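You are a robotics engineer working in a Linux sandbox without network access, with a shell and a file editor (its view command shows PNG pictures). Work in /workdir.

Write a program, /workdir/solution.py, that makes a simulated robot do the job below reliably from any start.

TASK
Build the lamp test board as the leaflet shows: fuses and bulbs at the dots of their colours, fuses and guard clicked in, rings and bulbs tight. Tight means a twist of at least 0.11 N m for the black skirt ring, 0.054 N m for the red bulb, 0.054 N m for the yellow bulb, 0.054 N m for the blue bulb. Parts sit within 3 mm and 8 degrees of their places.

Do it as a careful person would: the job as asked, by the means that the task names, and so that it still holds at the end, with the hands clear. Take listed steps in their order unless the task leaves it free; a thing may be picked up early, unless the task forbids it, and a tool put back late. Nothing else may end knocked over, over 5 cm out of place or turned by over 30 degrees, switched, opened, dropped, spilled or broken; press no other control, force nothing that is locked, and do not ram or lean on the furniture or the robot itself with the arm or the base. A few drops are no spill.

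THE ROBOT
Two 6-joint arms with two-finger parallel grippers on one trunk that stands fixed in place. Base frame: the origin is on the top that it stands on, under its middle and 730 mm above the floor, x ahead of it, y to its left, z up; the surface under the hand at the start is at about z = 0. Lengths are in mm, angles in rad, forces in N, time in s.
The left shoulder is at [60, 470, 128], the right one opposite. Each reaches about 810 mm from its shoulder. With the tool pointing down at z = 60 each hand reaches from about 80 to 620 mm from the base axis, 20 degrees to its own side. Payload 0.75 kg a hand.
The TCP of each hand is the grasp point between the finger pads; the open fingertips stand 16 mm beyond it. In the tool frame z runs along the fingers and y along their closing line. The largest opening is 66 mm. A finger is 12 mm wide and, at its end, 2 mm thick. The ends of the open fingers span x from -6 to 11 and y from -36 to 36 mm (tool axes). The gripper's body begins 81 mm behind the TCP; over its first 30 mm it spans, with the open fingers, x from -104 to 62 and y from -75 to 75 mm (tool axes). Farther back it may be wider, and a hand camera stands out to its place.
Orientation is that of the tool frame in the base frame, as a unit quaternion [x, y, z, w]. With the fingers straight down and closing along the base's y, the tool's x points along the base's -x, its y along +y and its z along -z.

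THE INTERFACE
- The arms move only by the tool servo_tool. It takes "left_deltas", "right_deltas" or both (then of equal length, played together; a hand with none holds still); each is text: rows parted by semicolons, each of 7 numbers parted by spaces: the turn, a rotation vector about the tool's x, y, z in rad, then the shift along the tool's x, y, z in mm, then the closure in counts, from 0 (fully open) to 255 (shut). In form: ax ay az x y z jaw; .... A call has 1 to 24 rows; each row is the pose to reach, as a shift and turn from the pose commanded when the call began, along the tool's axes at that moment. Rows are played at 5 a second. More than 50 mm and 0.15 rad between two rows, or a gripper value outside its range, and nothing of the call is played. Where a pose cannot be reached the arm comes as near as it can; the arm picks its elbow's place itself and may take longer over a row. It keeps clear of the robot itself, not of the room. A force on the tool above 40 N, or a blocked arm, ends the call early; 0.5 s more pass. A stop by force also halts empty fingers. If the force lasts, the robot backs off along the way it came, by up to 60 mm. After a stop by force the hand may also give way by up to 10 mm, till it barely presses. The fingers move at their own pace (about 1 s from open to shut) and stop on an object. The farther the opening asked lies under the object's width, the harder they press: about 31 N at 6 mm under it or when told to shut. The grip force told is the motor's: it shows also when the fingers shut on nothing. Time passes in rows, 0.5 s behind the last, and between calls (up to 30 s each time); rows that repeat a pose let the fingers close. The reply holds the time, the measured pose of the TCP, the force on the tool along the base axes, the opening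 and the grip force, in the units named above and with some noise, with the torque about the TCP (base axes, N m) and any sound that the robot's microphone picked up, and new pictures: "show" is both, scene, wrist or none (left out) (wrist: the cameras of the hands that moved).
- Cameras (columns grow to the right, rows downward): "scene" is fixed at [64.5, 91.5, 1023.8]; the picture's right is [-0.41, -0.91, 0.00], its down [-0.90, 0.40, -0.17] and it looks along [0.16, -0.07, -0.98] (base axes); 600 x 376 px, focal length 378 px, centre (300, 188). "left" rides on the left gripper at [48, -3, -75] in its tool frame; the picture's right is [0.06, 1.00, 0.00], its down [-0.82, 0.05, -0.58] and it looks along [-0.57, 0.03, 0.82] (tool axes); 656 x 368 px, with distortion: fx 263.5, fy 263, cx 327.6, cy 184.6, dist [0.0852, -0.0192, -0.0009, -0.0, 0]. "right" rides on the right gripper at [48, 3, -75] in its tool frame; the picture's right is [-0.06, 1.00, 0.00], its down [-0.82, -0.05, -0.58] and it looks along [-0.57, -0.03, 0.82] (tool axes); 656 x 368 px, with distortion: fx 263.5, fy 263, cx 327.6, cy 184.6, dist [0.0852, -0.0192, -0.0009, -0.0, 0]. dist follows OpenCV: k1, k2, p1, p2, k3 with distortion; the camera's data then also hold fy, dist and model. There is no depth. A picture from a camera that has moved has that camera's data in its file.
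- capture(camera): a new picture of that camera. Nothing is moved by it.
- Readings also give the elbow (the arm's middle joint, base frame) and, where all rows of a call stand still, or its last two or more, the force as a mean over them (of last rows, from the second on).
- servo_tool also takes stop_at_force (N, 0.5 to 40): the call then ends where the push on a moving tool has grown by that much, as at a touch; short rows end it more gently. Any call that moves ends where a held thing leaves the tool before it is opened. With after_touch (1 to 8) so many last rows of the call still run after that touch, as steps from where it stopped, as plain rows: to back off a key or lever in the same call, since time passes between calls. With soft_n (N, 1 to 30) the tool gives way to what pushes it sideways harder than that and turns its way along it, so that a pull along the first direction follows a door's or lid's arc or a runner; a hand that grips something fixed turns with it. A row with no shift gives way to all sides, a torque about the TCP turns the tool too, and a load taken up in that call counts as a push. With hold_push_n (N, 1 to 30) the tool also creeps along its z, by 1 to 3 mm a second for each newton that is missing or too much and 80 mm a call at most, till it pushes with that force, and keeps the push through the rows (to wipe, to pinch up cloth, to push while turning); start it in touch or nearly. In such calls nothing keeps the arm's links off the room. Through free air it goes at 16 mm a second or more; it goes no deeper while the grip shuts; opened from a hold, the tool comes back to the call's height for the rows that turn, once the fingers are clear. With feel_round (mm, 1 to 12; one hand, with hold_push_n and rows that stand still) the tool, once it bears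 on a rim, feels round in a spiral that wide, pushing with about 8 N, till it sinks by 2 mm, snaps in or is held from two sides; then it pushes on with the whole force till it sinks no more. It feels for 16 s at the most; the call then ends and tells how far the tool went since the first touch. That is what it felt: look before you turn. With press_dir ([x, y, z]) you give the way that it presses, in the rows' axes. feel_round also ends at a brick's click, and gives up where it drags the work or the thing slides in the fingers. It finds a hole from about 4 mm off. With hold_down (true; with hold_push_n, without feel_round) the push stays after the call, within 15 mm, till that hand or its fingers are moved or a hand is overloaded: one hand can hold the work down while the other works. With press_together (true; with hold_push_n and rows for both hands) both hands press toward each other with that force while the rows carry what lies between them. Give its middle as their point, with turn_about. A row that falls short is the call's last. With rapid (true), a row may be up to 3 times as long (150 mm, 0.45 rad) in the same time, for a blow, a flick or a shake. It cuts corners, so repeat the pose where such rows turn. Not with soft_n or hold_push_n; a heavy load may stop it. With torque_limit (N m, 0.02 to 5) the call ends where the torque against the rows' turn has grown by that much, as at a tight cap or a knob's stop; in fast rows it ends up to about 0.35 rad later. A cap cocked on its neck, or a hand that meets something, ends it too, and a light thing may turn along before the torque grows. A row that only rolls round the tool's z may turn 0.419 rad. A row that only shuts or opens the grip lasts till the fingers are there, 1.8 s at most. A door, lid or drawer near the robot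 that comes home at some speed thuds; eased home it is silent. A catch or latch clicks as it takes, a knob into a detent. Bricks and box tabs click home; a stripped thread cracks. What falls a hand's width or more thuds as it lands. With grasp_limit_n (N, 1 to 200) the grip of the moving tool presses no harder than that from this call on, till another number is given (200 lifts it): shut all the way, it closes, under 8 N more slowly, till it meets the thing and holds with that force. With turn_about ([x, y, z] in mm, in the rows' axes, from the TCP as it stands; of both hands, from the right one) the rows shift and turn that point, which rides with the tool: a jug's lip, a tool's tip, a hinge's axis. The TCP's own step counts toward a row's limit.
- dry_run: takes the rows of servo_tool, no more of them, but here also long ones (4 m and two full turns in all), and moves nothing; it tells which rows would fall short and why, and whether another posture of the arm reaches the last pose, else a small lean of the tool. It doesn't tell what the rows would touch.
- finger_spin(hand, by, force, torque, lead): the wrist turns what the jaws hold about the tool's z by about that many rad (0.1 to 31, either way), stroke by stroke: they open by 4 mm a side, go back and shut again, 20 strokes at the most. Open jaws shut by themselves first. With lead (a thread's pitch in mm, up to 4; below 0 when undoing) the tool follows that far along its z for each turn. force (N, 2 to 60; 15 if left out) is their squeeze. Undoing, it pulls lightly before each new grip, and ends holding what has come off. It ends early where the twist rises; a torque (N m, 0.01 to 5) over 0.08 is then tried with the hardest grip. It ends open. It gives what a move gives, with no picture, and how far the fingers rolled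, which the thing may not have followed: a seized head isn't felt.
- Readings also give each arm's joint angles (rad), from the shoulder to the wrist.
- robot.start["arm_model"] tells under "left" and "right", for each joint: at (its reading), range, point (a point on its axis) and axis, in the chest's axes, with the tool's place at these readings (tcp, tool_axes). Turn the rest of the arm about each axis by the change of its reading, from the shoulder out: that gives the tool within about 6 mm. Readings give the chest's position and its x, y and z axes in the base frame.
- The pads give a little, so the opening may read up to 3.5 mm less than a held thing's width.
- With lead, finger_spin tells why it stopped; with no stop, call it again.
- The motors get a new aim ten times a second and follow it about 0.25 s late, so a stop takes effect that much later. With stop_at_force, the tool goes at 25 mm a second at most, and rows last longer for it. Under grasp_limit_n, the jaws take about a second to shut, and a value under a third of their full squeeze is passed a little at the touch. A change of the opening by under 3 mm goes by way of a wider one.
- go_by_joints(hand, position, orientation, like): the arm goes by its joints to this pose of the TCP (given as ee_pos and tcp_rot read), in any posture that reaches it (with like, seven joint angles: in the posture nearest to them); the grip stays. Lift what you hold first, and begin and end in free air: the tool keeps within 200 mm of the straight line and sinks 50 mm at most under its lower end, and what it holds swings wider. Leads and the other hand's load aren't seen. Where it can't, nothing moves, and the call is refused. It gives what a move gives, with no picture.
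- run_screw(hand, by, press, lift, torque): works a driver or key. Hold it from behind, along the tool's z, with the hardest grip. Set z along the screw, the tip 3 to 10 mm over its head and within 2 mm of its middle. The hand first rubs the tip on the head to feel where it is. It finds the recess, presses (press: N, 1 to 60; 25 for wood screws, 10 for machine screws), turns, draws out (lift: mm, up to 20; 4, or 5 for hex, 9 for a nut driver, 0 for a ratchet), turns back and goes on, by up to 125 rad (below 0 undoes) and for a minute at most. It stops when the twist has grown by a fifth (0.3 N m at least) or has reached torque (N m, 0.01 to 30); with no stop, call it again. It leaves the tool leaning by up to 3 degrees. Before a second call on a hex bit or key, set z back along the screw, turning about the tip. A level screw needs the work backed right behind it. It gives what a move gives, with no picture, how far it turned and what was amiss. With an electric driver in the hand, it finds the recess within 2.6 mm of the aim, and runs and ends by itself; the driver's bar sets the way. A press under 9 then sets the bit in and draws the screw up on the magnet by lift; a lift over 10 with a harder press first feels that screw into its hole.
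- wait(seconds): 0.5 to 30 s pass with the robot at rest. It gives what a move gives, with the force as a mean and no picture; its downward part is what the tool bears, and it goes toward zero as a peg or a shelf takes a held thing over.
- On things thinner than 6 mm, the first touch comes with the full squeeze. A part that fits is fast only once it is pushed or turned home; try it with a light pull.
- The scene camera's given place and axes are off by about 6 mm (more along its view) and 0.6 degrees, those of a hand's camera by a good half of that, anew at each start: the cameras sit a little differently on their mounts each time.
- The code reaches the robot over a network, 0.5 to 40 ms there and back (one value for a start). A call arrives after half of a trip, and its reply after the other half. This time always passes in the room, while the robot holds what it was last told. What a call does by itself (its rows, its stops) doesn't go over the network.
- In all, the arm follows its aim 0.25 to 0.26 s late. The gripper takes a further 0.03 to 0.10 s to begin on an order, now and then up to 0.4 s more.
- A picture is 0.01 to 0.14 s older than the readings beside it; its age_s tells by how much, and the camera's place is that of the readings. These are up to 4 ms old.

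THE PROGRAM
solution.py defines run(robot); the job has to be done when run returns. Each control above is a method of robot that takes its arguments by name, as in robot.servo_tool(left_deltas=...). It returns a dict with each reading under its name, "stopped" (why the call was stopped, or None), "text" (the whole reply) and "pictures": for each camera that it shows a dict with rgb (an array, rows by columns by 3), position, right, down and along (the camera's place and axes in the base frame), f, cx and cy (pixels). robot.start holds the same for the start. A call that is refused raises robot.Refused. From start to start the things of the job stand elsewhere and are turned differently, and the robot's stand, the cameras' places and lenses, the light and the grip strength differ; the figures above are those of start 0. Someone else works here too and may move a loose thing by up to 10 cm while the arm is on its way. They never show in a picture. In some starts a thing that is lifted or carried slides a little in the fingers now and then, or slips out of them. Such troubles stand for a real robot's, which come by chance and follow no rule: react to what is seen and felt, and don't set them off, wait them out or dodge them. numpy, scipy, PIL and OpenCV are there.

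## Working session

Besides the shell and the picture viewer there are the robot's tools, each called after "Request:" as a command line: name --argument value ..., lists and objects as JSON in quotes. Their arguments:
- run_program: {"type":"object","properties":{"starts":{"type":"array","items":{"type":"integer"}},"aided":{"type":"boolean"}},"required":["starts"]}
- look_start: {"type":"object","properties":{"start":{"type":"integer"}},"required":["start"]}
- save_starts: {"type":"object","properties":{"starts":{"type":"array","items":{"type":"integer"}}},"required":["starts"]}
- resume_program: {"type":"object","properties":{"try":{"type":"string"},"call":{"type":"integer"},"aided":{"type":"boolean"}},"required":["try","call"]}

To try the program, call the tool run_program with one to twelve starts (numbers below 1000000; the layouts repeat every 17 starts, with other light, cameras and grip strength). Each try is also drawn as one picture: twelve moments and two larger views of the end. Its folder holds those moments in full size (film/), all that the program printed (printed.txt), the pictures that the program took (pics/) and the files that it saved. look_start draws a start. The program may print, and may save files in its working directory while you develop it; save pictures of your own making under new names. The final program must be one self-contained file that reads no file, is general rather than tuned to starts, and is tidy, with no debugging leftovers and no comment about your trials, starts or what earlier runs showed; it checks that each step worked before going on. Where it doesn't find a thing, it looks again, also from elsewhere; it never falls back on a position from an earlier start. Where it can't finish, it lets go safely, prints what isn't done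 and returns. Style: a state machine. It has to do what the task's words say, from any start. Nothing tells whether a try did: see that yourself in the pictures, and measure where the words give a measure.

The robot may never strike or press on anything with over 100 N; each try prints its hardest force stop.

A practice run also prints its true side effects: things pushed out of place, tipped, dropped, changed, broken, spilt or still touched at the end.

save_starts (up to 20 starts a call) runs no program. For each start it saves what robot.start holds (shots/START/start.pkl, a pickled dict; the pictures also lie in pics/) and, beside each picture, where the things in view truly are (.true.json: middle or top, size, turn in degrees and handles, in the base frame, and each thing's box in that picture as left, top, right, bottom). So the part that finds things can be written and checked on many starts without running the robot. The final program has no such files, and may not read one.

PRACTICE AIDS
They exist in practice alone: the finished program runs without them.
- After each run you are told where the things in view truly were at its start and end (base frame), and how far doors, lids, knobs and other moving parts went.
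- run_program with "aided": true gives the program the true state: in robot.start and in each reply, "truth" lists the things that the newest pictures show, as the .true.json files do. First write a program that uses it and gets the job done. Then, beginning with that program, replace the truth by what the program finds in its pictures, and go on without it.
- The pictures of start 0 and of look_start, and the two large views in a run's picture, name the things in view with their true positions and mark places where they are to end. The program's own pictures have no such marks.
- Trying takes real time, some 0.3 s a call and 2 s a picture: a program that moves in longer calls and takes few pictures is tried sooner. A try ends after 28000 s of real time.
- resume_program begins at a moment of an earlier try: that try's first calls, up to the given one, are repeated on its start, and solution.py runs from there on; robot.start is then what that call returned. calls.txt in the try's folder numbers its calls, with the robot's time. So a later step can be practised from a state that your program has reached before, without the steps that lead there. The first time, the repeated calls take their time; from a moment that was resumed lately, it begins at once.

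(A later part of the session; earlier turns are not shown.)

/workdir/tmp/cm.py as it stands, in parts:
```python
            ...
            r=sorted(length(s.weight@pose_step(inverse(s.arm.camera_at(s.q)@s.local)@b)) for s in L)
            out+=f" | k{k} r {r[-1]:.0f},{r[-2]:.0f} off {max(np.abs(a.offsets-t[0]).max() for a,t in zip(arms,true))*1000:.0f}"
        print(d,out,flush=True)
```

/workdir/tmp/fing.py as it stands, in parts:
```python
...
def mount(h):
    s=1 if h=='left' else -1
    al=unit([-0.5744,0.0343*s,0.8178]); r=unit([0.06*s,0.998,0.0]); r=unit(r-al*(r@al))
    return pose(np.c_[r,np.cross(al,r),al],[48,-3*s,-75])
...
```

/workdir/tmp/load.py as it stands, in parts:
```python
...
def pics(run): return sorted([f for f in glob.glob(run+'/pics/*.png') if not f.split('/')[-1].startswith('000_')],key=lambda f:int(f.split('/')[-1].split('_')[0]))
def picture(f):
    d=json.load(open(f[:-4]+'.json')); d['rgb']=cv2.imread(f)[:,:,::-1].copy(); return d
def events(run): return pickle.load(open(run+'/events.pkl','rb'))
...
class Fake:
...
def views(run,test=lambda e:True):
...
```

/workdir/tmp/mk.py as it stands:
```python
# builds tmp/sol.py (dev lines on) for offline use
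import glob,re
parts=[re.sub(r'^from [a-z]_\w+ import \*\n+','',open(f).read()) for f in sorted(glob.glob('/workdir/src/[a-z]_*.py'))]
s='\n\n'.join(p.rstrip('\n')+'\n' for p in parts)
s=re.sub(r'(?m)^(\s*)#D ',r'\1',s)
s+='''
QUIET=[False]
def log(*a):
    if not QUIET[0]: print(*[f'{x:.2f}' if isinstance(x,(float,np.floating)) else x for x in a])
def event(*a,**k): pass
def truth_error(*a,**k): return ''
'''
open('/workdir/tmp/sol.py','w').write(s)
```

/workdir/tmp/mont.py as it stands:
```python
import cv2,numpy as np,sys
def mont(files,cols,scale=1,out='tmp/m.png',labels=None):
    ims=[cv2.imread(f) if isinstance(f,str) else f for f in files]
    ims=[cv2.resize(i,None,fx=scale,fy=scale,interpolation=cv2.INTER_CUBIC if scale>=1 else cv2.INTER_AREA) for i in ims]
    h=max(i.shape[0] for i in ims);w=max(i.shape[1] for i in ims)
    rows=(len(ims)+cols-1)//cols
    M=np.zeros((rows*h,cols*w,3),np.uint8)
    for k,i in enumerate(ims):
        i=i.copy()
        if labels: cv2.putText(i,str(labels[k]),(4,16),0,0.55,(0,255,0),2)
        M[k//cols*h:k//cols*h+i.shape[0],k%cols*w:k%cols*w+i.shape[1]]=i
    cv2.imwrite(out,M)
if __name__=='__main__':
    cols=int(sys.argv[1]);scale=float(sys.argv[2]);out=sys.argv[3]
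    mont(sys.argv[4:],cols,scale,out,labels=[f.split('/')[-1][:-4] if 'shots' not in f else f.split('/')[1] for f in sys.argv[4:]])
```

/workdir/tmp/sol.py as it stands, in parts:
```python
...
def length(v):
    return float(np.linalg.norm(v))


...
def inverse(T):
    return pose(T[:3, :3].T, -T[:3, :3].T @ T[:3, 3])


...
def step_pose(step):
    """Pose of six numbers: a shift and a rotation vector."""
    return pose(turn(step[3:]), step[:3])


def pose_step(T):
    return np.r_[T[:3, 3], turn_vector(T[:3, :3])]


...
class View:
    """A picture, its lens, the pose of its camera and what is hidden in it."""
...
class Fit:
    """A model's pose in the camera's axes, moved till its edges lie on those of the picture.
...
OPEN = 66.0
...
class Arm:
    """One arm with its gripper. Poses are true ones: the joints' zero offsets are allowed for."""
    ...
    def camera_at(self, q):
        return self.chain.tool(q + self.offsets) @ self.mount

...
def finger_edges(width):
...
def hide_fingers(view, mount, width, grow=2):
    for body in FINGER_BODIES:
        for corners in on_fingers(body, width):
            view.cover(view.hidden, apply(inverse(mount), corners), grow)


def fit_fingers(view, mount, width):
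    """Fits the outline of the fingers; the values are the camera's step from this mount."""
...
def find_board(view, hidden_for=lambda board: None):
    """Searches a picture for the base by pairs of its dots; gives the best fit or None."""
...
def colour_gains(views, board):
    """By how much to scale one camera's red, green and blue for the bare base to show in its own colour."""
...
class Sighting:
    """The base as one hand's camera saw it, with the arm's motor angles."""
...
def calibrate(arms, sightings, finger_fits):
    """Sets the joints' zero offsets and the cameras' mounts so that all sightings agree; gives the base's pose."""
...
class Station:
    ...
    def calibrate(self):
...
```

```bash
cd /workdir && cat src/c_arm.py
```

```text
from b_view import *

# ---------------------------------------------------------------- the arms

JOINTS = [0, 1, 3, 4, 5, 6]
OPEN = 66.0
FINGER_END = 16.0
STIFFNESS = np.array([43.0, 265.0, 227.0, 10.0, 37.0, 10.0]) * 1000  # N mm per rad
FRICTION = np.array([5.0, 12.0, 9.0, 1.5, 2.0, 4.5]) / 1000  # rad by which a moving joint trails its aim
SLIDING, TOUCH = 0.011, 0.014  # the shoulder's lead that lets it sink, and that on top of it for a light push
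ROLL = np.eye(6)[5]
ROW_SHIFT, ROW_TURN, ROWS_A_CALL = 40.0, 0.125, 21


class Trouble(Exception):
    """A step did not go as planned."""


class Chain:
    """The geometry of one arm."""

    def __init__(self, model, chest):
        at, points, axes = (np.array(model[key], float)[JOINTS] for key in ("at", "point", "axis"))
        self.limits = np.array(model["range"], float)[JOINTS]
        self.shoulder = points[1] + np.round(chest)
        self.sense = np.sign(axes[0, 2])
        upper = turn(-Y * at[1]) @ turn(-axes[0] * at[0]) @ (points[2] - points[1])
        self.upper = upper * [1, 0, 1]
        self.fore = length(points[4] - points[2])
        self.hand = length(model["tcp"] - points[4])

    def frames(self, q):
        """The tool's pose, and a point on each joint's axis with that axis."""
        links = (0 * Z, self.upper, self.fore * Z, 0 * Z, 0 * Z, self.hand * Z)
        roll = self.sense * Z
        R, place, points, axes = np.eye(3), self.shoulder, [], []
        for angle, axis, link in zip(q, (roll, Y, Y, roll, Y, roll), links):
            points.append(place)
            axes.append(R @ axis)
            R = R @ turn(axis * angle)
            place = place + R @ link
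        return pose(R, place), np.array(points), np.array(axes)

    def tool(self, q):
        return self.frames(q)[0]

    def jacobian(self, q):
        T, points, axes = self.frames(q)
        return np.vstack([np.cross(axes, T[:3, 3] - points).T, axes.T])

    def solve(self, T, margin=None):
        """Joint angles of a tool pose; with a margin, None unless they keep that far from their limits."""
        wrist = T[:3, 3] - self.hand * T[:3, 2] - self.shoulder
        span, upper = length(wrist), length(self.upper)
        cosine = (span ** 2 - upper ** 2 - self.fore ** 2) / (2 * upper * self.fore)
        bend = np.arccos(np.clip(cosine, -1, 1))
        crook = np.arctan2(self.upper[0], self.upper[2])
        lift = np.arctan2(self.fore * np.sin(bend), upper + self.fore * np.cos(bend))
        waist = heading(wrist)
        shoulder = np.arctan2(length(wrist[:2]), wrist[2]) - lift - crook
        R = (turn(Z * waist) @ turn(Y * (shoulder + bend + crook))).T @ T[:3, :3]
        q = np.array([waist, shoulder, bend + crook, np.arctan2(R[1, 2], R[0, 2]),
                      np.arccos(np.clip(R[2, 2], -1, 1)), np.arctan2(R[2, 1], -R[2, 0])])
        q[[0, 3, 5]] *= self.sense
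        if margin is None:
            return q
        free = np.all(q > self.limits[:, 0] + margin) and np.all(q < self.limits[:, 1] - margin)
        return q if free and bend > 0.25 + margin and q[4] > 0.2 + margin and abs(q[3]) < 1.9 else None

    def sag(self, q):
        """How far each joint's aim lies from the joint under the arm's own weight."""
        elbow = (turn(Y * q[1]) @ self.upper)[0]
        fore = self.fore * np.sin(q[1] + q[2])
        return np.array([0, -0.0572 * elbow - 0.0242 * fore, -0.036 * fore, 0, 0, 0]) / 1000


class Arm:
    """One arm with its gripper. Poses are true ones: the joints' zero offsets are allowed for."""

    def __init__(self, robot, name):
        start = robot.start
        self.robot, self.name = robot, name
        self.chain = Chain(start["arm_model"][name], start["chest position"])
        self.side = np.sign(self.chain.shoulder[1])
        self.offsets = np.zeros(6)
        self.jaw, self.snaps = OPEN, 0
        self.take(start)
        self.told_mount = inverse(self.chain.tool(self.q)) @ View(start["pictures"][name]).told
        self.mount = self.told_mount
        self.lose_aim()

    def take(self, reply):
        def reading(key):
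            return reply[f"{self.name}_{key}"]

        q = np.array(reading("joint angles"))[JOINTS]
        T, rotation = self.chain.tool(q), Rotation.from_quat(reading("tcp_rot")).as_matrix()
        miss = np.r_[reading("ee_pos") - T[:3, 3], turn_vector(rotation @ T[:3, :3].T), np.zeros(6)]
        trust = np.repeat([1 / 0.06, 1 / 0.0007, 1 / 0.0006, 1 / 0.0006], 3)
        slopes = np.vstack([self.chain.jacobian(q), np.eye(6)]) * trust[:, None]
        self.q = q + np.linalg.lstsq(slopes, miss * trust, rcond=None)[0]
        self.width, self.grip = reading("width"), reading("grip_force")
        self.force, self.twist = np.array(reading("ft_force")), float(reading("torque") @ rotation[:, 2])
        self.stopped = reply.get("stopped")
        self.snaps += any(line.startswith("heard") and ("snap" in line or "click" in line) for line in reply["text"].splitlines())

    def lose_aim(self):
        """The commanded pose is no longer known exactly."""
        self.aim = self.q + self.chain.sag(self.q)
        self.way = np.zeros(6)
        self.aim_known = False

    def fix_aim(self):
        """In free air: commands the pose outright, so that it is known again."""
        if self.aim_known:
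            return
        aim = self.q + self.chain.sag(self.q)
        T = self.chain.tool(aim)
        try:
            reply = self.robot.go_by_joints(hand=self.name, position=T[:3, 3].tolist(), like=np.insert(aim, 2, 0).tolist(),
                                            orientation=Rotation.from_matrix(T[:3, :3]).as_quat().tolist())
        except self.robot.Refused:
            return
        self.take(reply)
        self.aim, self.aim_known = aim, not reply["stopped"]

    @property
    def tool(self):
        return self.chain.tool(self.q + self.offsets)

    def camera_at(self, q):
        return self.chain.tool(q + self.offsets) @ self.mount

    def solve(self, T, margin=None):
        """Motor angles of a true tool pose."""
        q = self.chain.solve(T, margin)
        if q is None:
            return None
        q = q - self.offsets
        return q if margin is None else self.chain.solve(self.chain.tool(q), margin)

    def rows(self, aims):
        origin = inverse(self.chain.tool(self.aim))
        closure = int(np.clip(round((OPEN - self.jaw) / 0.26), 0, 255))
        rows, last = [], np.zeros(3)
        for aim in aims:
            step = pose_step(origin @ self.chain.tool(aim))
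            last = min(step[3:], step[3:] - 2 * np.pi * unit(step[3:]), key=lambda vector: length(vector - last))
            rows.append(" ".join(f"{v:.5f}" for v in (*last, *step[:3])) + f" {closure}")
        return ";".join(rows)

    def play(self, aims, **options):
        """Plays joint aims as rows."""
        rows, last = [], self.aim
        for aim in aims:
            step = pose_step(inverse(self.chain.tool(last)) @ self.chain.tool(aim))
            count = 1 + int(max(length(step[:3]) / 47, length(step[3:]) / (0.143 if length(step[:5]) > 1e-6 else 0.41)))
            rows += [last + (aim - last) * (k + 1) / count for k in range(count)]
            last = aim
        for first in range(0, len(rows), ROWS_A_CALL):
            part = rows[first:first + ROWS_A_CALL]
            reply = self.robot.servo_tool(**{f"{self.name}_deltas": self.rows(part)}, **options)
            self.take(reply)
            self.aim = part[-1]
            if reply["stopped"] or "out of reach" in reply["text"]:
                self.lose_aim()
                raise Trouble(f"the {self.name} arm stopped: {reply['stopped'] or 'it cannot get there'}")
        return reply

    def follow(self, path):
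        """Takes the motors through these angles, with aims that lead by the sag and the friction."""
        lead, last, begin = self.aim - self.q - self.chain.sag(self.q), self.q, self.q
        way, aims = self.way, []
        for q in path:
            step = q - last
            toward = np.sign(step) * FRICTION * 0.85 - lead
            turning = (np.sign(step) != way) & (toward * step > 0)
            lead = lead + np.clip(toward, *np.outer([-1, 1], np.abs(step) * np.where(turning, 12.0, 0.03)))
            way = np.where(np.sign(step) == way, way, 0)
            aims.append(q + self.chain.sag(q) + lead)
            last = q
        self.play(aims)
        moved = (self.q - begin) * np.sign(step) > 0.0015
        self.way = np.where(moved & (lead * step > 0), np.sign(step), 0)

    def between(self, first, last, share):
        """Motor angles part of the way along a straight line of the tool, which rolls the way its joint allows."""
        a, b = self.chain.tool(first), self.chain.tool(last)
        lean = turn(turn_vector(turn_onto(a[:3, 2], b[:3, 2])) * share)
        q = self.chain.solve(pose(lean @ a[:3, :3], a[:3, 3] + (b[:3, 3] - a[:3, 3]) * share))
        q[5] = first[5] + (last[5] - first[5]) * share
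        return np.clip(q, *(self.chain.limits + (0.025, -0.025)).T)

    def straight(self, first, last, pace=ROW_SHIFT):
        """Motor angles, row by row, on the straight way between two postures, easing in and out."""
        a, b = self.chain.tool(first), self.chain.tool(last)
        distance = length(b[:3, 3] - a[:3, 3])
        poses = [self.chain.tool(self.between(first, last, share)) for share in np.linspace(0, 1, 5)]
        angle = sum(length(pose_step(inverse(p) @ n)[3:]) for p, n in zip(poses, poses[1:]))
        count = max(1, int(np.ceil(max(1.3 * distance / pace, 1.1 * angle / ROW_TURN) + min(distance / 8, 2.0))))
        speed = np.minimum(np.minimum(np.arange(count) + 1, 0.6 * (count - np.arange(count))), np.clip(count / 4, 1.5, 3))
        return [self.between(first, last, share) for share in np.cumsum(speed) / speed.sum()]

    def move(self, goal, pace=ROW_SHIFT):
        self.follow(self.straight(self.q, self.solve(goal), pace))

    @property
    def home(self):
        """A posture that is far from all limits."""
        return self.solve(pointing_down((260, 250 * self.side, 200), -0.8 * self.side))

    def retreat(self, rise):
        """Lifts the tool. Where the arm cannot go straight up, it also makes for home."""
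        for share in (0, 0.15, 0.4):
            with contextlib.suppress(Trouble):
                return self.follow(self.straight(self.q, self.between(self.solve(raised(self.tool, rise)), self.home, share), 20.0))
        raise Trouble(f"the {self.name} arm is stuck")

    def can_take(self, postures):
        """Asks the robot which of these neighbouring postures the arm can take without meeting the robot itself."""
        way = [self.between(self.aim, self.home, 0.5), self.home, self.between(self.home, postures[0], 0.5)]
        reply = self.robot.dry_run(**{f"{self.name}_deltas": self.rows(way + list(postures))})
        short = re.search(r"fall short: row ([\d, ]+)", reply["text"])
        #D if short: log('  dry', reply['text'])
        rows = [int(row) for row in re.findall(r"\d+", short[1])] if short else []
        return np.array([len(way) + index + 1 not in rows for index in range(len(postures))])

    def wrist_trim(self, aside):
        """The turn of the wrist, which has the least friction, that shifts the tool sideways by this much."""
        trim = np.linalg.lstsq(self.chain.jacobian(self.q + self.offsets)[:3, 3:5], aside, rcond=0.2)[0]
        return np.r_[0, 0, 0, trim, trim[0] * -np.cos(self.q[4])]

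    def shoulder_way(self):
        """How the tool moves for each rad that the shoulder alone lowers it."""
        return self.chain.jacobian(self.q + self.offsets)[:3, 1]

    def aside(self, goal):
        """How far beside a goal the shoulder alone would lower the tool."""
        miss, way = goal[:3, 3] - self.tool[:3, 3], self.shoulder_way()
        return miss - way * miss[2] / way[2]

    def resting_aim(self):
        """The aim with which the shoulder and the elbow stick where they are."""
        return np.r_[self.aim[0], (self.q + self.chain.sag(self.q))[1:3], self.aim[3:]]

    def sinking_aim(self, lead):
        """The aim with which the shoulder sinks by this angle or pushes, while the elbow is only braced."""
        return self.resting_aim() + [0, SLIDING + lead, 0.4 * lead, 0, 0, 0]

    def trim(self, goal, within):
        """Trims the wrist till the shoulder would lower the tool onto the goal. Tiny steps need a leap of the roll."""
        aim = self.resting_aim()
        for _ in range(7):
            miss, twist = self.aside(goal), pose_step(inverse(self.tool) @ goal)[5] * self.chain.sense
            if length(miss) <= within and abs(twist) < 0.014 * within:
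                return
            aim = aim + 0.8 * (self.wrist_trim(miss) + twist * ROLL)
            #D if _ >= globals().get('TRIMS', 5): state(self, 'trim', goal, miss, twist * 1000, self.q)
            self.play([aim - np.copysign(0.04, self.q[5]) * ROLL, aim, aim])

    def line_up(self, goal, above, within):
        """Brings the tool so far above a goal that the shoulder alone can do the rest."""
        q = self.solve(goal)
        way = self.chain.jacobian(q + self.offsets)[:3, 1]
        self.follow(self.straight(self.q, q + np.eye(6)[1] * above / way[2], 25.0))
        self.trim(goal, within)

    def sink(self, gate, depth=0.0):
        """Lowers the tool through a pose and so far beyond it, or till it rests on something with a light push.

        Only the shoulder is driven, as that shoves nothing aside; the wrist makes up for its arc afterwards.
        """
        extra, made_up = 0.0, 0.0
        for _ in range(10):
            before, way = self.tool[2, 3], self.shoulder_way()
            beyond = gate[2, 3] - before
            if beyond > depth - 0.9:
                return
            lead = min((beyond - depth) / way[2] + extra, TOUCH)
            trim = self.wrist_trim(way * [1, 1, 0] / way[2] * max(beyond - made_up, 0))
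            made_up = max(beyond, made_up)
            self.play([self.sinking_aim(share * lead) + trim for share in (0.5, 1)])
            if before - self.tool[2, 3] < 0.7:
                if lead == TOUCH:
                    return
                extra += 0.004

    def wiggle(self, angle):
        """Rolls the tool to and fro under a light push."""
        for way in (angle, -angle):
            self.play([self.sinking_aim(TOUCH) + way * share * ROLL for share in (0.5, 1, 1, 0.5, 0)])

    def rest(self):
        """Takes the push off the tool where it stands."""
        self.play([self.q + self.chain.sag(self.q)])
        self.way = np.zeros(6)

    def press(self, force):
        """Pushes straight down on what the tool rests on."""
        lead = self.chain.jacobian(self.q + self.offsets)[2] * -force / STIFFNESS
        aim = self.q + self.chain.sag(self.q) + lead + np.eye(6)[1] * SLIDING * 0.6
        self.play([(self.aim + aim) / 2, aim, aim])

    def set_jaw(self, opening, squeeze=200):
        self.jaw = opening
        self.play([self.aim], grasp_limit_n=squeeze)

    def roll(self, angle, pace, **options):
        """Turns the last joint alone to this angle, by so many rad a row; tells whether the torque stopped it."""
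        count = int(abs(angle - self.aim[5]) / pace) + 1
        try:
            self.play(list(np.linspace(self.aim, np.r_[self.aim[:5], angle], count + 1)[1:]), **options)
        except Trouble:
            if "torque" not in (self.stopped or ""):
                raise
            self.aim = self.q
        return bool(self.stopped)
```

```bash
cd /workdir && for d in runs/0{21,24,25,28,36}_*; do f=$(ls $d/log.txt 2>/dev/null); [ -n "$f" ] && echo "${d#runs/} $(grep -h calibration $f | awk '{printf "%s:%s/%s ", $5,$6,$7}')"; done | paste - - - | cut -c1-200; cat tmp/ed.py; cat build.py
```

```text
021_start51 4:0.64/1.96 20:1.01/3.51 	021_start55 6:0.68/2.09 22:0.83/2.91 	021_start58 2:0.40/1.65 14:0.69/1.93 
021_start60 6:0.71/2.71 22:1.65/17.43 	021_start61 6:0.63/1.52 22:0.94/3.23 	021_start62 4:0.49/1.64 20:0.68/2.48 
021_start63 6:0.60/2.03 22:1.06/3.50 	021_start64 5:0.64/2.77 21:1.02/8.32 	021_start65 4:0.70/2.27 20:1.04/3.52 
021_start66 4:0.42/1.36 20:0.80/2.69 	021_start67 5:0.49/1.59 21:0.76/2.44 	024_start68 4:0.55/1.88 20:0.92/3.44 
024_start69 6:0.62/2.40 22:0.92/3.44 	024_start70 4:0.49/1.60 20:0.77/2.76 	024_start71 4:0.57/2.61 20:0.77/2.94 
024_start72 5:0.52/1.59 21:0.74/2.60 	024_start73 5:0.57/2.26 21:0.69/1.98 	024_start74 4:0.85/2.42 20:1.19/3.94 
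024_start76 4:0.50/2.02 20:0.91/3.64 	024_start77 7:0.66/2.76 23:1.32/12.87 	024_start80 4:0.56/1.80 20:1.01/3.03 
024_start82 4:0.70/2.06 20:0.98/2.97 	025_start102 4:0.60/1.84 20:0.90/2.53 	025_start39 5:0.59/2.01 21:0.66/2.15 
025_start65 4:0.71/2.24 20:1.00/3.02 	025_start75 2:0.34/1.17 14:0.66/1.57 	025_start78 4:0.62/1.66 20:0.95/3.55 
025_start79 4:0.52/1.52 20:0.62/1.83 	025_start81 5:0.73/3.47 21:0.89/3.09 	025_start83 4:0.39/1.37 20:0.80/3.09 
025_start84 5:0.54/1.49 21:0.71/2.12 	025_start85 4:0.63/1.89 20:0.96/2.51 	025_start97 6:0.66/2.32 22:1.01/3.45 
028_start103 5:0.49/1.96 21:0.93/3.97 	028_start104 4:0.51/1.60 20:0.80/2.74 	028_start105 5:0.66/2.64 21:6.34/58.26 
028_start106 6:0.72/2.41 22:0.77/2.91 	028_start107 5:0.57/2.30 21:0.68/2.04 	028_start108 5:0.86/2.55 21:1.21/3.86 
028_start110 4:0.49/2.04 20:0.98/3.33 	028_start111 5:0.68/2.76 21:0.96/3.91 	028_start112 5:0.71/2.39 21:0.96/2.88 
028_start113 4:0.62/2.02 20:0.68/2.00 	036_start120 4:0.43/1.03 20:0.85/3.06 	036_start121 4:0.47/1.62 20:0.82/3.08 
036_start122 5:0.55/2.01 21:0.77/3.11 	036_start123 6:0.64/2.46 22:0.74/2.37 	036_start124 5:0.55/2.24 21:0.70/1.83 
036_start125 4:0.78/2.28 19:1.19/3.93 	036_start127 4:0.44/1.69 20:0.98/4.33 	036_start128 7:0.78/2.75 23:1.20/10.43 
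036_start129 6:0.73/1.62 22:0.99/3.03 	036_start130 4:0.50/1.55 20:0.71/2.21 	
def sub(f,a,b,n=1):
    f='/workdir/'+f if '/' in f else __import__('glob').glob(f'/workdir/src/{f}_*.py')[0]
    s=open(f).read(); assert s.count(a)>=1,(f,a); assert n==0 or s.count(a)==1,('many',f,a); open(f,'w').write(s.replace(a,b))
def between(f,a,b,new):
    f='/workdir/'+f if '/' in f else __import__('glob').glob(f'/workdir/src/{f}_*.py')[0]
    s=open(f).read(); i=s.index(a); j=s.index(b,i+1) if b else len(s); open(f,'w').write(s[:i]+new+s[j:])
import sys,glob,re
parts=[re.sub(r'^from [a-z]_\w+ import \*\n+','',open(f).read()) for f in sorted(glob.glob('src/[a-z]_*.py'))]
s='\n\n'.join(p.rstrip('\n')+'\n' for p in parts)
saved=[a for a in sys.argv[1:] if a.endswith('.pkz')]; sys.argv=[a for a in sys.argv if a not in saved]
if len(sys.argv)>1:
    s=re.sub(r'(?m)^(\s*)#D ',r'\1',s)
    s+='\n\n'+open('dev/hooks.py').read()+'\n'+'\n'.join(open(f'dev/{a}.py').read() for a in sys.argv[1:])
    if saved: s+='\nSAVED=[]\n'
    for f in saved:
        import base64; n,name=re.search(r'state_(\d+)_(\w+)',f).groups(); s+=f'SAVED.append(({n},{name!r},{base64.b64encode(open(f,"rb").read())!r}))\n'
else:
    s=re.sub(r'(?m)^\s*#D .*\n','',s)
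open('solution.py','w').write(s); compile(s,'solution.py','exec'); print(len(s.split('\n')),'lines')
```

```bash
cd /workdir && cat tmp/load.py | head -60; cat > tmp/c105.py <<'E'
from load import *
import glob
for run in sorted(glob.glob('runs/0[23][14568]_*')):
    try: E=events(run)
    except Exception: continue
    cal=[e for e in E if e['kind']=='calibrated']
    if not cal: continue
    nc=cal[0]['n']; last=None; out=[]
    for e in E:
        if e['kind']=='view' and e.get('truth'):
            t=e['truth']
            items=t.items() if isinstance(t,dict) else [(x['name'],x) for x in t]
            for n,x in items:
                if 'base' in n or 'board' in n:
                    m=np.array(x.get('middle',x.get('top')),float)
                    if last is not None and np.linalg.norm(m-last)>8: out.append((e['n'],round(float(np.linalg.norm(m-last)))))
                    last=m
    if out: print(run,nc,out)
E
python3 tmp/c105.py 2>&1 | tail -40
```

```text
import sys,pickle,glob,json; sys.path[:0]=['tmp','src']
import cv2,numpy as np
from mont import mont
np.set_printoptions(precision=2,suppress=True,linewidth=200)
def pics(run): return sorted([f for f in glob.glob(run+'/pics/*.png') if not f.split('/')[-1].startswith('000_')],key=lambda f:int(f.split('/')[-1].split('_')[0]))
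def picture(f):
    d=json.load(open(f[:-4]+'.json')); d['rgb']=cv2.imread(f)[:,:,::-1].copy(); return d
def events(run): return pickle.load(open(run+'/events.pkl','rb'))
import mk
from sol import *
import sol
class Fake:
    def __init__(s,run,E=None):
        E=E or events(run); s.start=dict(E[0]['start']); s.start['pictures']={n:picture(f'{run}/pics/000_{n}.png') for n in('left','right','scene')}
def draw(v,fits,sc=2,im=None,col=(0,255,0)):
    if im is None: im=cv2.resize(v.rgb[:,:,::-1],None,fx=sc,fy=sc,interpolation=cv2.INTER_CUBIC)
    for f in fits:
        P=apply(f.local,f.match.edges.points) if hasattr(f,'local') else f
        for u in (v.image_of(P)+0.5)*sc-0.5: cv2.circle(im,tuple(np.round(u).astype(int)),(sc>2)+(sc>6)*2,col,-1)
    return im
def outline(v,im,sc=2,mask=None):
    cs,_=cv2.findContours(cv2.resize(v.hidden if mask is None else mask,None,fx=sc,fy=sc,interpolation=0),cv2.RETR_LIST,1); cv2.drawContours(im,cs,-1,(255,255,0),1); return im
def views(run,test=lambda e:True):
    P=pics(run);E=events(run); par=run if E[0]['start'] else next(r for r in sorted(glob.glob(run[:run.rindex('/')]+'/0*_'+run.split('_')[-1]))[::-1] if r<run and glob.glob(r+'/events.pkl') and events(r)[0]['start'])
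    cal=[e for e in events(par) if e['kind']=='calibrated']; rb=Fake(par); P=P[len(P)-E[-1]['pic']:] if par!=run else P; arms={n:Arm(rb,n) for n in('left','right')}
    for a,o,m in zip(arms.values(),cal[0]['offsets'],cal[0]['mounts']): a.offsets,a.mount=o,m
    G=cal[0].get('gains')
    if G is None:
        W=pickle.load(open('/workdir/tmp/wb.pkl','rb')); G={}
        for n in arms:
            g=BOARD_COLOUR/W[run.split('/')[-1],n][1] if (run.split('/')[-1],n) in W else np.ones((1,3)); G[n]=np.median(g/g[:,1:2],0)*np.median(g[:,1])**.7
    for e in E:
        if e['kind']=='view' and test(e):
            v=View(picture(P[e['pic']-1]),e['q'],G[e['arm']]); a=arms[e['arm']]; v.camera=a.camera_at(v.q); hide_fingers(v,a.mount,e['width']); v.e=e; v.arm=a; v.run=run; v.board=cal[0]['board']; yield v
def crop(v,p,r,size=300,im=None,sc=1,flip=True):
    c=v.project(np.array(p,float)); h=r*263/length(p-v.camera[:3,3]); k=size/(2*h)
    M=np.array([[k/sc,0,size/2-k*(c[0]+.5-.5/sc)],[0,k/sc,size/2-k*(c[1]+.5-.5/sc)]]); o=cv2.warpAffine(v.rgb[:,:,::-1] if im is None else im,M,(size,size),flags=cv2.INTER_CUBIC)
    return o[::-1,::-1].copy() if flip else o
def kinds(): return [Fuse(c) for c in COLOURS]+[Guard(),Foot(),Shell(),Ring()]+[Bulb(c) for c in COLOURS]
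def same(k,t): return t['name'].split()[-1]==k.name.split()[-1] and t['name'].split()[0]==k.name.split()[0]
def tmid(t):
    c=np.array(t['centre'])
    if t['name'].endswith('bulb'): c=c+14*Z if t['tilt']<30 else c+14*level(np.radians(t['yaw']+90))
    return c
def alltruth(E,upto=10**9):
    T=[]
    for e in E:
        if e['n']>upto: break
        for t in e.get('truth') or []:
            if not any(u['name']==t['name'] and length(np.subtract(u['centre'],t['centre']))<10 for u in T): T.append(t)
    return T
def lp(T): return np.r_[T[:3,3],np.degrees(turn_vector(T[:3,:3]))].round(1)
```

```bash
cd /workdir && cat > tmp/c105.py <<'E'
from load import *
names=set()
for run in sorted(glob.glob('runs/0[23][14568]_*')):
    try: E=events(run)
    except Exception: continue
    cal=[e for e in E if e['kind']=='calibrated']
    if not cal: continue
    nc=cal[0]['n']; last=None; out=[]
    for e in E:
        for x in e.get('truth') or []:
            names.add(x['name'])
            if 'base' in x['name']:
                m=np.array(x['centre'],float)
                if last is not None and np.linalg.norm(m-last)>8: out.append((e['n'],round(float(np.linalg.norm(m-last)))))
                last=m
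    if out: print(run,nc,out)
print([n for n in names if 'base' in n or 'board' in n])
E
python3 tmp/c105.py 2>&1 | tail -40
```

```text
runs/021_start58 52 [(69, 109)]
runs/021_start65 57 [(61, 30)]
runs/025_start75 52 [(69, 107), (87, 13)]
runs/028_start104 57 [(74, 99)]
['wooden lamp base', 'test board leaflet']
```

```bash
cd /workdir && cat tmp/mk.py; sed -i 's/r {r\[-1\]:.0f},{r\[-2\]:.0f}/r {r[-1]:.0f},{r[-2]:.0f},{r[-3]:.0f}/' tmp/cm.py && (cd /workdir && timeout 550 python3 tmp/cm.py 028_start105 036_start128 2>&1 | grep -v calibration | cut -c1-220)
```

```text
# builds tmp/sol.py (dev lines on) for offline use
import glob,re
parts=[re.sub(r'^from [a-z]_\w+ import \*\n+','',open(f).read()) for f in sorted(glob.glob('/workdir/src/[a-z]_*.py'))]
s='\n\n'.join(p.rstrip('\n')+'\n' for p in parts)
s=re.sub(r'(?m)^(\s*)#D ',r'\1',s)
s+='''
QUIET=[False]
def log(*a):
    if not QUIET[0]: print(*[f'{x:.2f}' if isinstance(x,(float,np.floating)) else x for x in a])
def event(*a,**k): pass
def truth_error(*a,**k): return ''
'''
open('/workdir/tmp/sol.py','w').write(s)
runs/028_start105 lllrrrrrrrrrrllllllll
0  | k0 r 4,4,4 off 26
5  | k3 r 17,16,16 off 46 | k7 r 15,14,14 off 55 | k10 r 16,16,14 off 44 | k14 r 14,11,9 off 45 | k18 r 16,16,14 off 47 | k19 r 14,14,4 off 25
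15  | k3 r 44,43,40 off 47 | k7 r 53,47,44 off 36 | k10 r 44,38,37 off 51 | k14 r 45,43,35 off 33 | k18 r 50,48,48 off 39 | k19 r 45,44,6 off 39
40  | k3 r 115,111,77 off 62 | k7 r 85,78,67 off 91 | k10 r 79,68,67 off 117 | k14 r 108,101,96 off 72 | k18 r 135,134,131 off 39 | k19 r 115,106,16 off 48
100  | k3 r 298,251,249 off 177 | k7 r 234,203,182 off 220 | k10 r 197,160,154 off 313 | k14 r 255,194,142 off 221 | k18 r 295,295,268 off 38 | k19 r 330,323,14 off 60
runs/036_start128 llllrrrrrrrrrrrllllllll
0  | k0 r 5,4,3 off 0
5  | k3 r 13,13,10 off 7 | k7 r 14,13,13 off 11 | k10 r 15,15,15 off 11 | k14 r 17,14,11 off 12 | k18 r 17,15,14 off 3 | k21 r 15,14,5 off 1
15  | k3 r 41,41,30 off 22 | k7 r 44,44,43 off 14 | k10 r 49,48,46 off 24 | k14 r 66,52,47 off 42 | k18 r 50,48,46 off 2 | k21 r 35,32,12 off 11
40  | k3 r 130,128,113 off 48 | k7 r 101,93,91 off 85 | k10 r 97,94,91 off 100 | k14 r 112,74,72 off 74 | k18 r 81,68,67 off 64 | k21 r 127,127,5 off 11
100  | k3 r 208,142,136 off 140 | k7 r 184,183,165 off 257 | k10 r 177,175,171 off 142 | k14 r 324,229,197 off 276 | k18 r 201,172,165 off 151 | k21 r 318,316,14 off 45
```

```bash
cd /workdir && grep -h -A3 calibration runs/028_start105/log.txt | cut -c1-330 | head -12; cat > tmp/c106.py <<'E'
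from load import *
run='runs/028_start105'
E=events(run); nc=[e for e in E if e['kind']=='calibrated'][0]['n']; V=list(views(run,lambda e:e['n']<=nc)); arms=[next(v.arm for v in V if v.arm.name==n) for n in('left','right')]
P=pics(run); ff={}
for a in arms: a.offsets=np.zeros(6); a.mount=a.told_mount
S=[]; G={a.name:1.0 for a in arms}; W=[]
for i,v0 in enumerate(V):
    a=v0.arm; v=View(picture(P[v0.e['pic']-1]),v0.q,G[a.name])
    if i<10:
        f=fit_fingers(v,a.told_mount,OPEN)
        if a.name not in ff or f.support>ff[a.name].support: ff[a.name]=f; a.mount=a.told_mount@step_pose(f.values)
    v.camera=a.camera_at(v.q); hide_fingers(v,a.mount,v0.e['width']); W.append((a,v))
    f=find_board(v)
    if f is not None: S.append(Sighting(a,v,f)); S[-1].info=(v0.e['pic'],round(f.support,2),round(f.share,2))
    if i==9 or i==len(V)-1:
        b=calibrate(arms,S,[ff[a.name] for a in arms])
        for a in arms:
            ws=[w for o,w in W if o is a]
            for w in ws: w.camera=a.camera_at(w.q)
            G[a.name]=colour_gains(ws,b)
        print([(s.info,round(length(s.weight@pose_step(inverse(s.arm.camera_at(s.q)@s.local)@b)))) for s in S])
E
python3 tmp/c106.py | cut -c1-900
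```

```text
[24 p10 43s] calibration 5 0.66 2.64 [289.79  89.83  -1.63] [-6.  -2.9 11.7 10.9  5.3 17.8 -0.9 -5.9  1.9 -3.5 11.4  1. ] [-12.2 -13.2 -19.   32.4  23.7 -91.3   5.5  -1.7  -3.7   0.6  -9.7  19.8]
[58 p26 112s] calibration 21 6.34 58.26 [290.37  90.45  -1.63] [-9.6 -0.1  5.7 15.  10.6 20.2 -1.  -6.2  2.1 -5.9 11.8  0.8] [ -8.7 -10.4  14.4  31.2 -11.  -99.3   2.5   1.9 -14.    0.2 -10.1  19.5]
[58 p26 112s] -- take_stock
[58 p26 112s] stock blue bulb 0.83 (-2,2,-2;0)
[58 p26 112s] stock blue bulb 0.59 (none at [436. 314.  32.])
calibration 5 0.66 2.64 [289.79  89.83  -1.63] [-6.  -2.9 11.7 10.9  5.3 17.8 -0.9 -5.9  1.9 -3.5 11.4  1. ] [-12.2 -13.2 -19.   32.4  23.7 -91.3   5.5  -1.7  -3.7   0.6  -9.7  19.8]
[((2, 1.0, 0.5), 2), ((3, 0.96, 0.76), 1), ((4, 0.92, 0.77), 1), ((7, 0.99, 0.47), 3), ((9, 0.95, 0.68), 1)]
calibration 21 6.34 58.26 [290.37  90.45  -1.63] [-9.6 -0.1  5.7 15.  10.6 20.2 -1.  -6.2  2.1 -5.9 11.8  0.8] [ -8.7 -10.4  14.4  31.2 -11.  -99.3   2.5   1.9 -14.    0.2 -10.1  19.5]
[((2, 1.0, 0.5), 3), ((3, 0.96, 0.76), 2), ((4, 0.92, 0.77), 2), ((7, 0.99, 0.47), 3), ((9, 0.95, 0.68), 3), ((11, 1.0, 0.56), 1), ((12, 0.98, 0.87), 2), ((13, 0.97, 0.64), 1), ((14, 0.92, 0.75), 1), ((15, 0.99, 0.83), 2), ((16, 0.94, 0.72), 4), ((17, 0.95, 0.74), 2), ((18, 0.98, 0.65), 2), ((19, 0.95, 0.54), 1), ((20, 0.97, 0.69), 3), ((21, 0.94, 0.61), 2), ((22, 0.94, 0.74), 2), ((23, 0.94, 0.74), 2), ((24, 0.96, 0.77), 1), ((25, 0.94, 0.74), 2), ((26, 0.99, 0.66), 2)]
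```

```bash
cd /workdir && cat src/d_fingers.py; cat > tmp/c107.py <<'E'
from load import *
run='runs/028_start105'
E=events(run); nc=[e for e in E if e['kind']=='calibrated'][0]['n']; V=list(views(run,lambda e:e['n']<=nc and e['arm']=='right'))
P=pics(run)
for v0 in V:
    v=View(picture(P[v0.e['pic']-1]),v0.q); f=fit_fingers(v,v0.arm.told_mount,OPEN); print(v0.e['pic'],v0.e['width'],round(f.support,3),f.values[:3],f.values[3:]*1000,np.sqrt(np.diag(f.covariance))[:3])
E
python3 tmp/c107.py | cut -c1-200
```

```text
from c_arm import *

# ---------------------------------------------------------------- the fingers in their own camera

# Corners of a finger in the tool's axes; y counts from its inner face.
TIP_NEAR, TIP_FAR, TIP_OUTER = (8.4, 0, 15.3), (-1.15, 0, 15.3), (8.63, 1.97, 15.3)
ROOT_FAR, MIDDLE_OUTER = (-19.2, 5.07, -35), (13.85, 13.08, -10)
FINGER_BODIES = (
    np.array([TIP_NEAR, TIP_FAR, TIP_OUTER, (-1.2, 2, 15.3), (-32, 8.6, -70), (-32, 26, -70), (18.5, 23, -32),
              (19, 5, -38), (20, 26, -66), (20, 7, -66)]),
    np.array([(x, y, z) for y in (5.2, 24.5) for x, z in ((19, -38), (26.5, -45), (30, -50), (32, -55), (32, -60),
                                                          (28, -66), (0, -80))]),
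)


def on_fingers(points, width):
    return [(np.asarray(points, float) + Y * width / 2) * [1, side, 1] for side in (-1, 1)]


def finger_edges(width):
    darker = -unit([1, 0.6, 0.2])
    edges = []
    for side, (near, far, outer, root, middle) in zip(
            (-1, 1), on_fingers([TIP_NEAR, TIP_FAR, TIP_OUTER, ROOT_FAR, MIDDLE_OUTER], width)):
        edges += [line(near, far, side * Y, darker, 1.0)[1:-1], line(far, root, side * Y, darker)[1:],
                  line(outer, middle, -X, darker, 1.5)[1:]]
    return joined(edges)


def hide_fingers(view, mount, width, grow=2):
    for body in FINGER_BODIES:
        for corners in on_fingers(body, width):
            view.cover(view.hidden, apply(inverse(mount), corners), grow)


def fit_fingers(view, mount, width):
    """Fits the outline of the fingers; the values are the camera's step from this mount."""
    edges = finger_edges(width)
    spread = [5, 5, 7, 0.007, 0.007, 0.007]

    def place(values):
        return inverse(mount @ step_pose(values))

    starts = [np.r_[x, y, z, 0, 0, 0] for x in (-3, 3) for y in (-3, 3) for z in (-5, 5)]
    fits = [Fit(view, lambda eye: edges, place, spread, (20, 12, 6, 2.5), start=start) for start in starts]
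    return max(fits, key=lambda fit: fit.support)
6 65.9 0.823 [-2.23 -1.44 -5.8 ] [ -6.54   9.28 -18.72] [0.43 0.4  0.26]
7 65.9 0.809 [-2.26 -1.37 -5.67] [ -5.42   9.28 -18.6 ] [0.46 0.42 0.24]
8 65.9 0.75 [-2.21 -1.36 -5.81] [ -5.64   9.16 -18.93] [0.49 0.44 0.29]
9 65.9 0.877 [ 5.68 -1.91 -3.62] [ -2.04 -11.18  19.88] [0.43 0.38 0.22]
10 65.9 0.806 [-2.04 -1.48 -5.79] [ -6.77   7.49 -18.65] [0.46 0.4  0.28]
11 65.9 0.927 [ 6.26 -1.77 -3.5 ] [ -0.18 -16.89  18.8 ] [0.35 0.35 0.2 ]
12 65.9 0.777 [-2.44 -1.33 -5.64] [ -4.73  10.95 -19.48] [0.47 0.41 0.22]
13 65.9 0.837 [-2.58 -1.22 -5.57] [ -3.43  11.7  -19.63] [0.41 0.4  0.23]
14 65.9 0.892 [ 6.15 -1.87 -3.52] [ -1.2  -15.8   19.48] [0.38 0.36 0.23]
15 65.9 0.896 [-2.73 -1.3  -5.38] [ -3.32  14.   -18.15] [0.42 0.37 0.23]
16 65.9 0.904 [ 6.16 -1.81 -3.52] [ -0.42 -15.48  19.74] [0.35 0.35 0.21]
17 65.9 0.897 [-2.73 -1.32 -5.39] [ -3.74  13.46 -18.99] [0.41 0.38 0.22]
18 65.9 0.837 [ 5.79 -2.1  -3.78] [ -5.23 -12.4   19.53] [0.41 0.38 0.26]
```

```bash
cd /workdir && cat > tmp/c108.py <<'E'
from load import *
import time
def ff(view,mount,starts):
    edges=finger_edges(OPEN); spread=[5,5,7,.007,.007,.007]
    return max([Fit(view,lambda eye:edges,lambda values:inverse(mount@step_pose(values)),spread,(20,12,6,2.5),start=s) for s in starts],key=lambda f:f.support)
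wide=[np.r_[x,y,z,0,0,0] for x in(-4,4) for y in(-4,4) for z in(-12,-4,4,12)]
seen=set()
for run in sorted(glob.glob('runs/0[23][14568]_*')):
    try: E=events(run)
    except Exception: continue
    if not [e for e in E if e['kind']=='calibrated'] or run.split('_')[1] in seen: continue
    seen.add(run.split('_')[1]); P=pics(run); rb=Fake(run,E); cal=[e for e in E if e['kind']=='calibrated'][0]
    for k,n in enumerate(('left','right')):
        a=Arm(rb,n); es=[e for e in E if e['kind']=='view' and e['arm']==n][1:3]
        vs=[View(picture(P[e['pic']-1]),e['q']) for e in es]
        t=time.time(); o=max([fit_fingers(v,a.told_mount,OPEN) for v in vs],key=lambda f:f.support); t=time.time()-t
        w=max([ff(v,a.told_mount,wide) for v in vs],key=lambda f:f.support)
        c=pose_step(inverse(a.told_mount)@cal['mounts'][k])
        if length((o.values-w.values)[:3])>0.7 or w.support<0.9 or np.abs(w.values[:3]).max()>9: print(run[5:],n,round(o.support,2),o.values[:3],round(w.support,2),w.values[:3],w.values[3:]*1000,'cal',c[:3],round(t,2),flush=True)
print(len(seen))
E
timeout 570 python3 tmp/c108.py | cut -c1-200
```

```text
021_start61 right 0.89 [ 1.24 -0.43 -5.88] 0.89 [ 1.24 -0.43 -5.88] [-5.58  1.04  2.89] cal [ 0.88 -0.37 -5.68] 0.16
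021_start65 left 0.99 [ 1.7  -2.35 -9.8 ] 0.99 [ 1.7  -2.36 -9.8 ] [2.36 5.15 3.63] cal [ 2.05 -2.07 -9.69] 0.14
025_start79 right 1.0 [ -2.15  -0.17 -11.5 ] 1.0 [ -2.13  -0.15 -11.52] [-2.09 -6.06 -2.57] cal [ -2.45  -0.17 -11.41] 0.14
025_start81 left 1.0 [ -1.08  -0.53 -10.23] 1.0 [ -1.08  -0.54 -10.23] [0.5  5.44 1.75] cal [ -0.87  -0.28 -10.13] 0.14
028_start105 right 0.81 [-2.26 -1.37 -5.67] 1.0 [  1.43   1.41 -15.19] [-3.56  1.11 -0.03] cal [  2.51   1.95 -14.02] 0.15
028_start107 left 1.0 [-0.75 -3.65 -9.13] 1.0 [-0.75 -3.64 -9.13] [-0.57  2.84  0.81] cal [-0.4  -3.5  -8.93] 0.17
028_start112 right 0.88 [5.   1.12 2.  ] 0.88 [5.   1.11 2.  ] [-4.82 -4.34  5.86] cal [4.75 1.3  2.09] 0.14
036_start129 right 0.89 [-1.15 -2.   -1.62] 0.89 [-1.15 -1.99 -1.62] [-3.43 -0.76 -6.36] cal [-1.25 -1.8  -1.45] 0.14
52
```

```bash
cd /workdir && cat > tmp/c109.py <<'E'
from load import *
rng=np.random.default_rng(1)
def ff(view,mount,starts):
    edges=finger_edges(OPEN); spread=[5,5,7,.007,.007,.007]
    return max([Fit(view,lambda eye:edges,lambda values:inverse(mount@step_pose(values)),spread,(20,12,6,2.5),start=s) for s in starts],key=lambda f:f.support)
sets={'old':[np.r_[x,y,z,0,0,0] for x in(-3,3) for y in(-3,3) for z in(-5,5)],
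'16':[np.r_[x,y,z,0,0,0] for x in(-4,4) for y in(-4,4) for z in(-12,-4,4,12)],
'36':[np.r_[x,y,z,0,0,0] for x in(-7,0,7) for y in(-7,0,7) for z in(-13,-4,4,13)]}
bad={k:0 for k in sets}; N=0; C=[]
for run in sorted(glob.glob('runs/02[458]_*')):
    E=events(run); P=pics(run); rb=Fake(run,E); cal=[e for e in E if e['kind']=='calibrated'][0]
    for k,n in enumerate(('left','right')):
        a=Arm(rb,n); es=[e for e in E if e['kind']=='view' and e['arm']==n][1:3]
        C.append(pose_step(inverse(a.told_mount)@cal['mounts'][k]))
        vs=[View(picture(P[e['pic']-1]),e['q']) for e in es]
        for _ in range(2):
            s=rng.normal(0,1,6)*[5,5,9,.007,.007,.007]; told=cal['mounts'][k]@inverse(step_pose(s)); N+=1
            for name,st in sets.items():
                f=max([ff(v,told,st) for v in vs],key=lambda f:f.support)
                if length((f.values-s)[:3])>2.5:
                    bad[name]+=1
                    if name!='old': print(name,s[:3],f.values[:3],round(f.support,2))
print(N,bad,np.std(C,0)*[1,1,1,1000,1000,1000])
E
timeout 570 python3 tmp/c109.py | cut -c1-200
```

```text
16 [-13.56  -9.45  -1.57] [-10.91  -7.16  -7.75] 0.57
16 [10.59 -5.56 -3.4 ] [ 7.89 -8.62  5.52] 0.59
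16 [  7.62  -7.62 -22.2 ] [  6.13  -9.83 -11.37] 0.54
36 [  7.62  -7.62 -22.2 ] [  6.59  -9.61 -13.25] 0.63
16 [ -5.88   0.8  -19.24] [ -3.19  -0.9  -13.66] 0.72
36 [ -5.88   0.8  -19.24] [ -9.41  -1.95 -10.65] 0.85
16 [ -3.13   1.67 -22.12] [ -1.01  -2.15 -14.31] 0.7
36 [ -3.13   1.67 -22.12] [ -1.06  -2.13 -14.47] 0.69
16 [  2.42   8.   -20.53] [ -2.34   4.31 -10.45] 0.71
36 [  2.42   8.   -20.53] [ -2.32   4.16 -10.31] 0.67
16 [  5.91  -5.01 -20.52] [ 0.47 -8.7  -8.97] 0.87
16 [-7.97  7.7  20.63] [-4.17 10.37  6.48] 0.52
16 [ -5.3    0.47 -27.72] [ -0.71  -4.52 -13.83] 0.69
36 [ -5.3    0.47 -27.72] [ -0.65  -4.57 -13.68] 0.69
16 [-17.74  -9.99  -4.79] [-9.75  4.48  4.18] 0.38
128 {'old': 27, '16': 10, '36': 5} [2.36 2.25 4.54 4.21 3.96 4.05]
```

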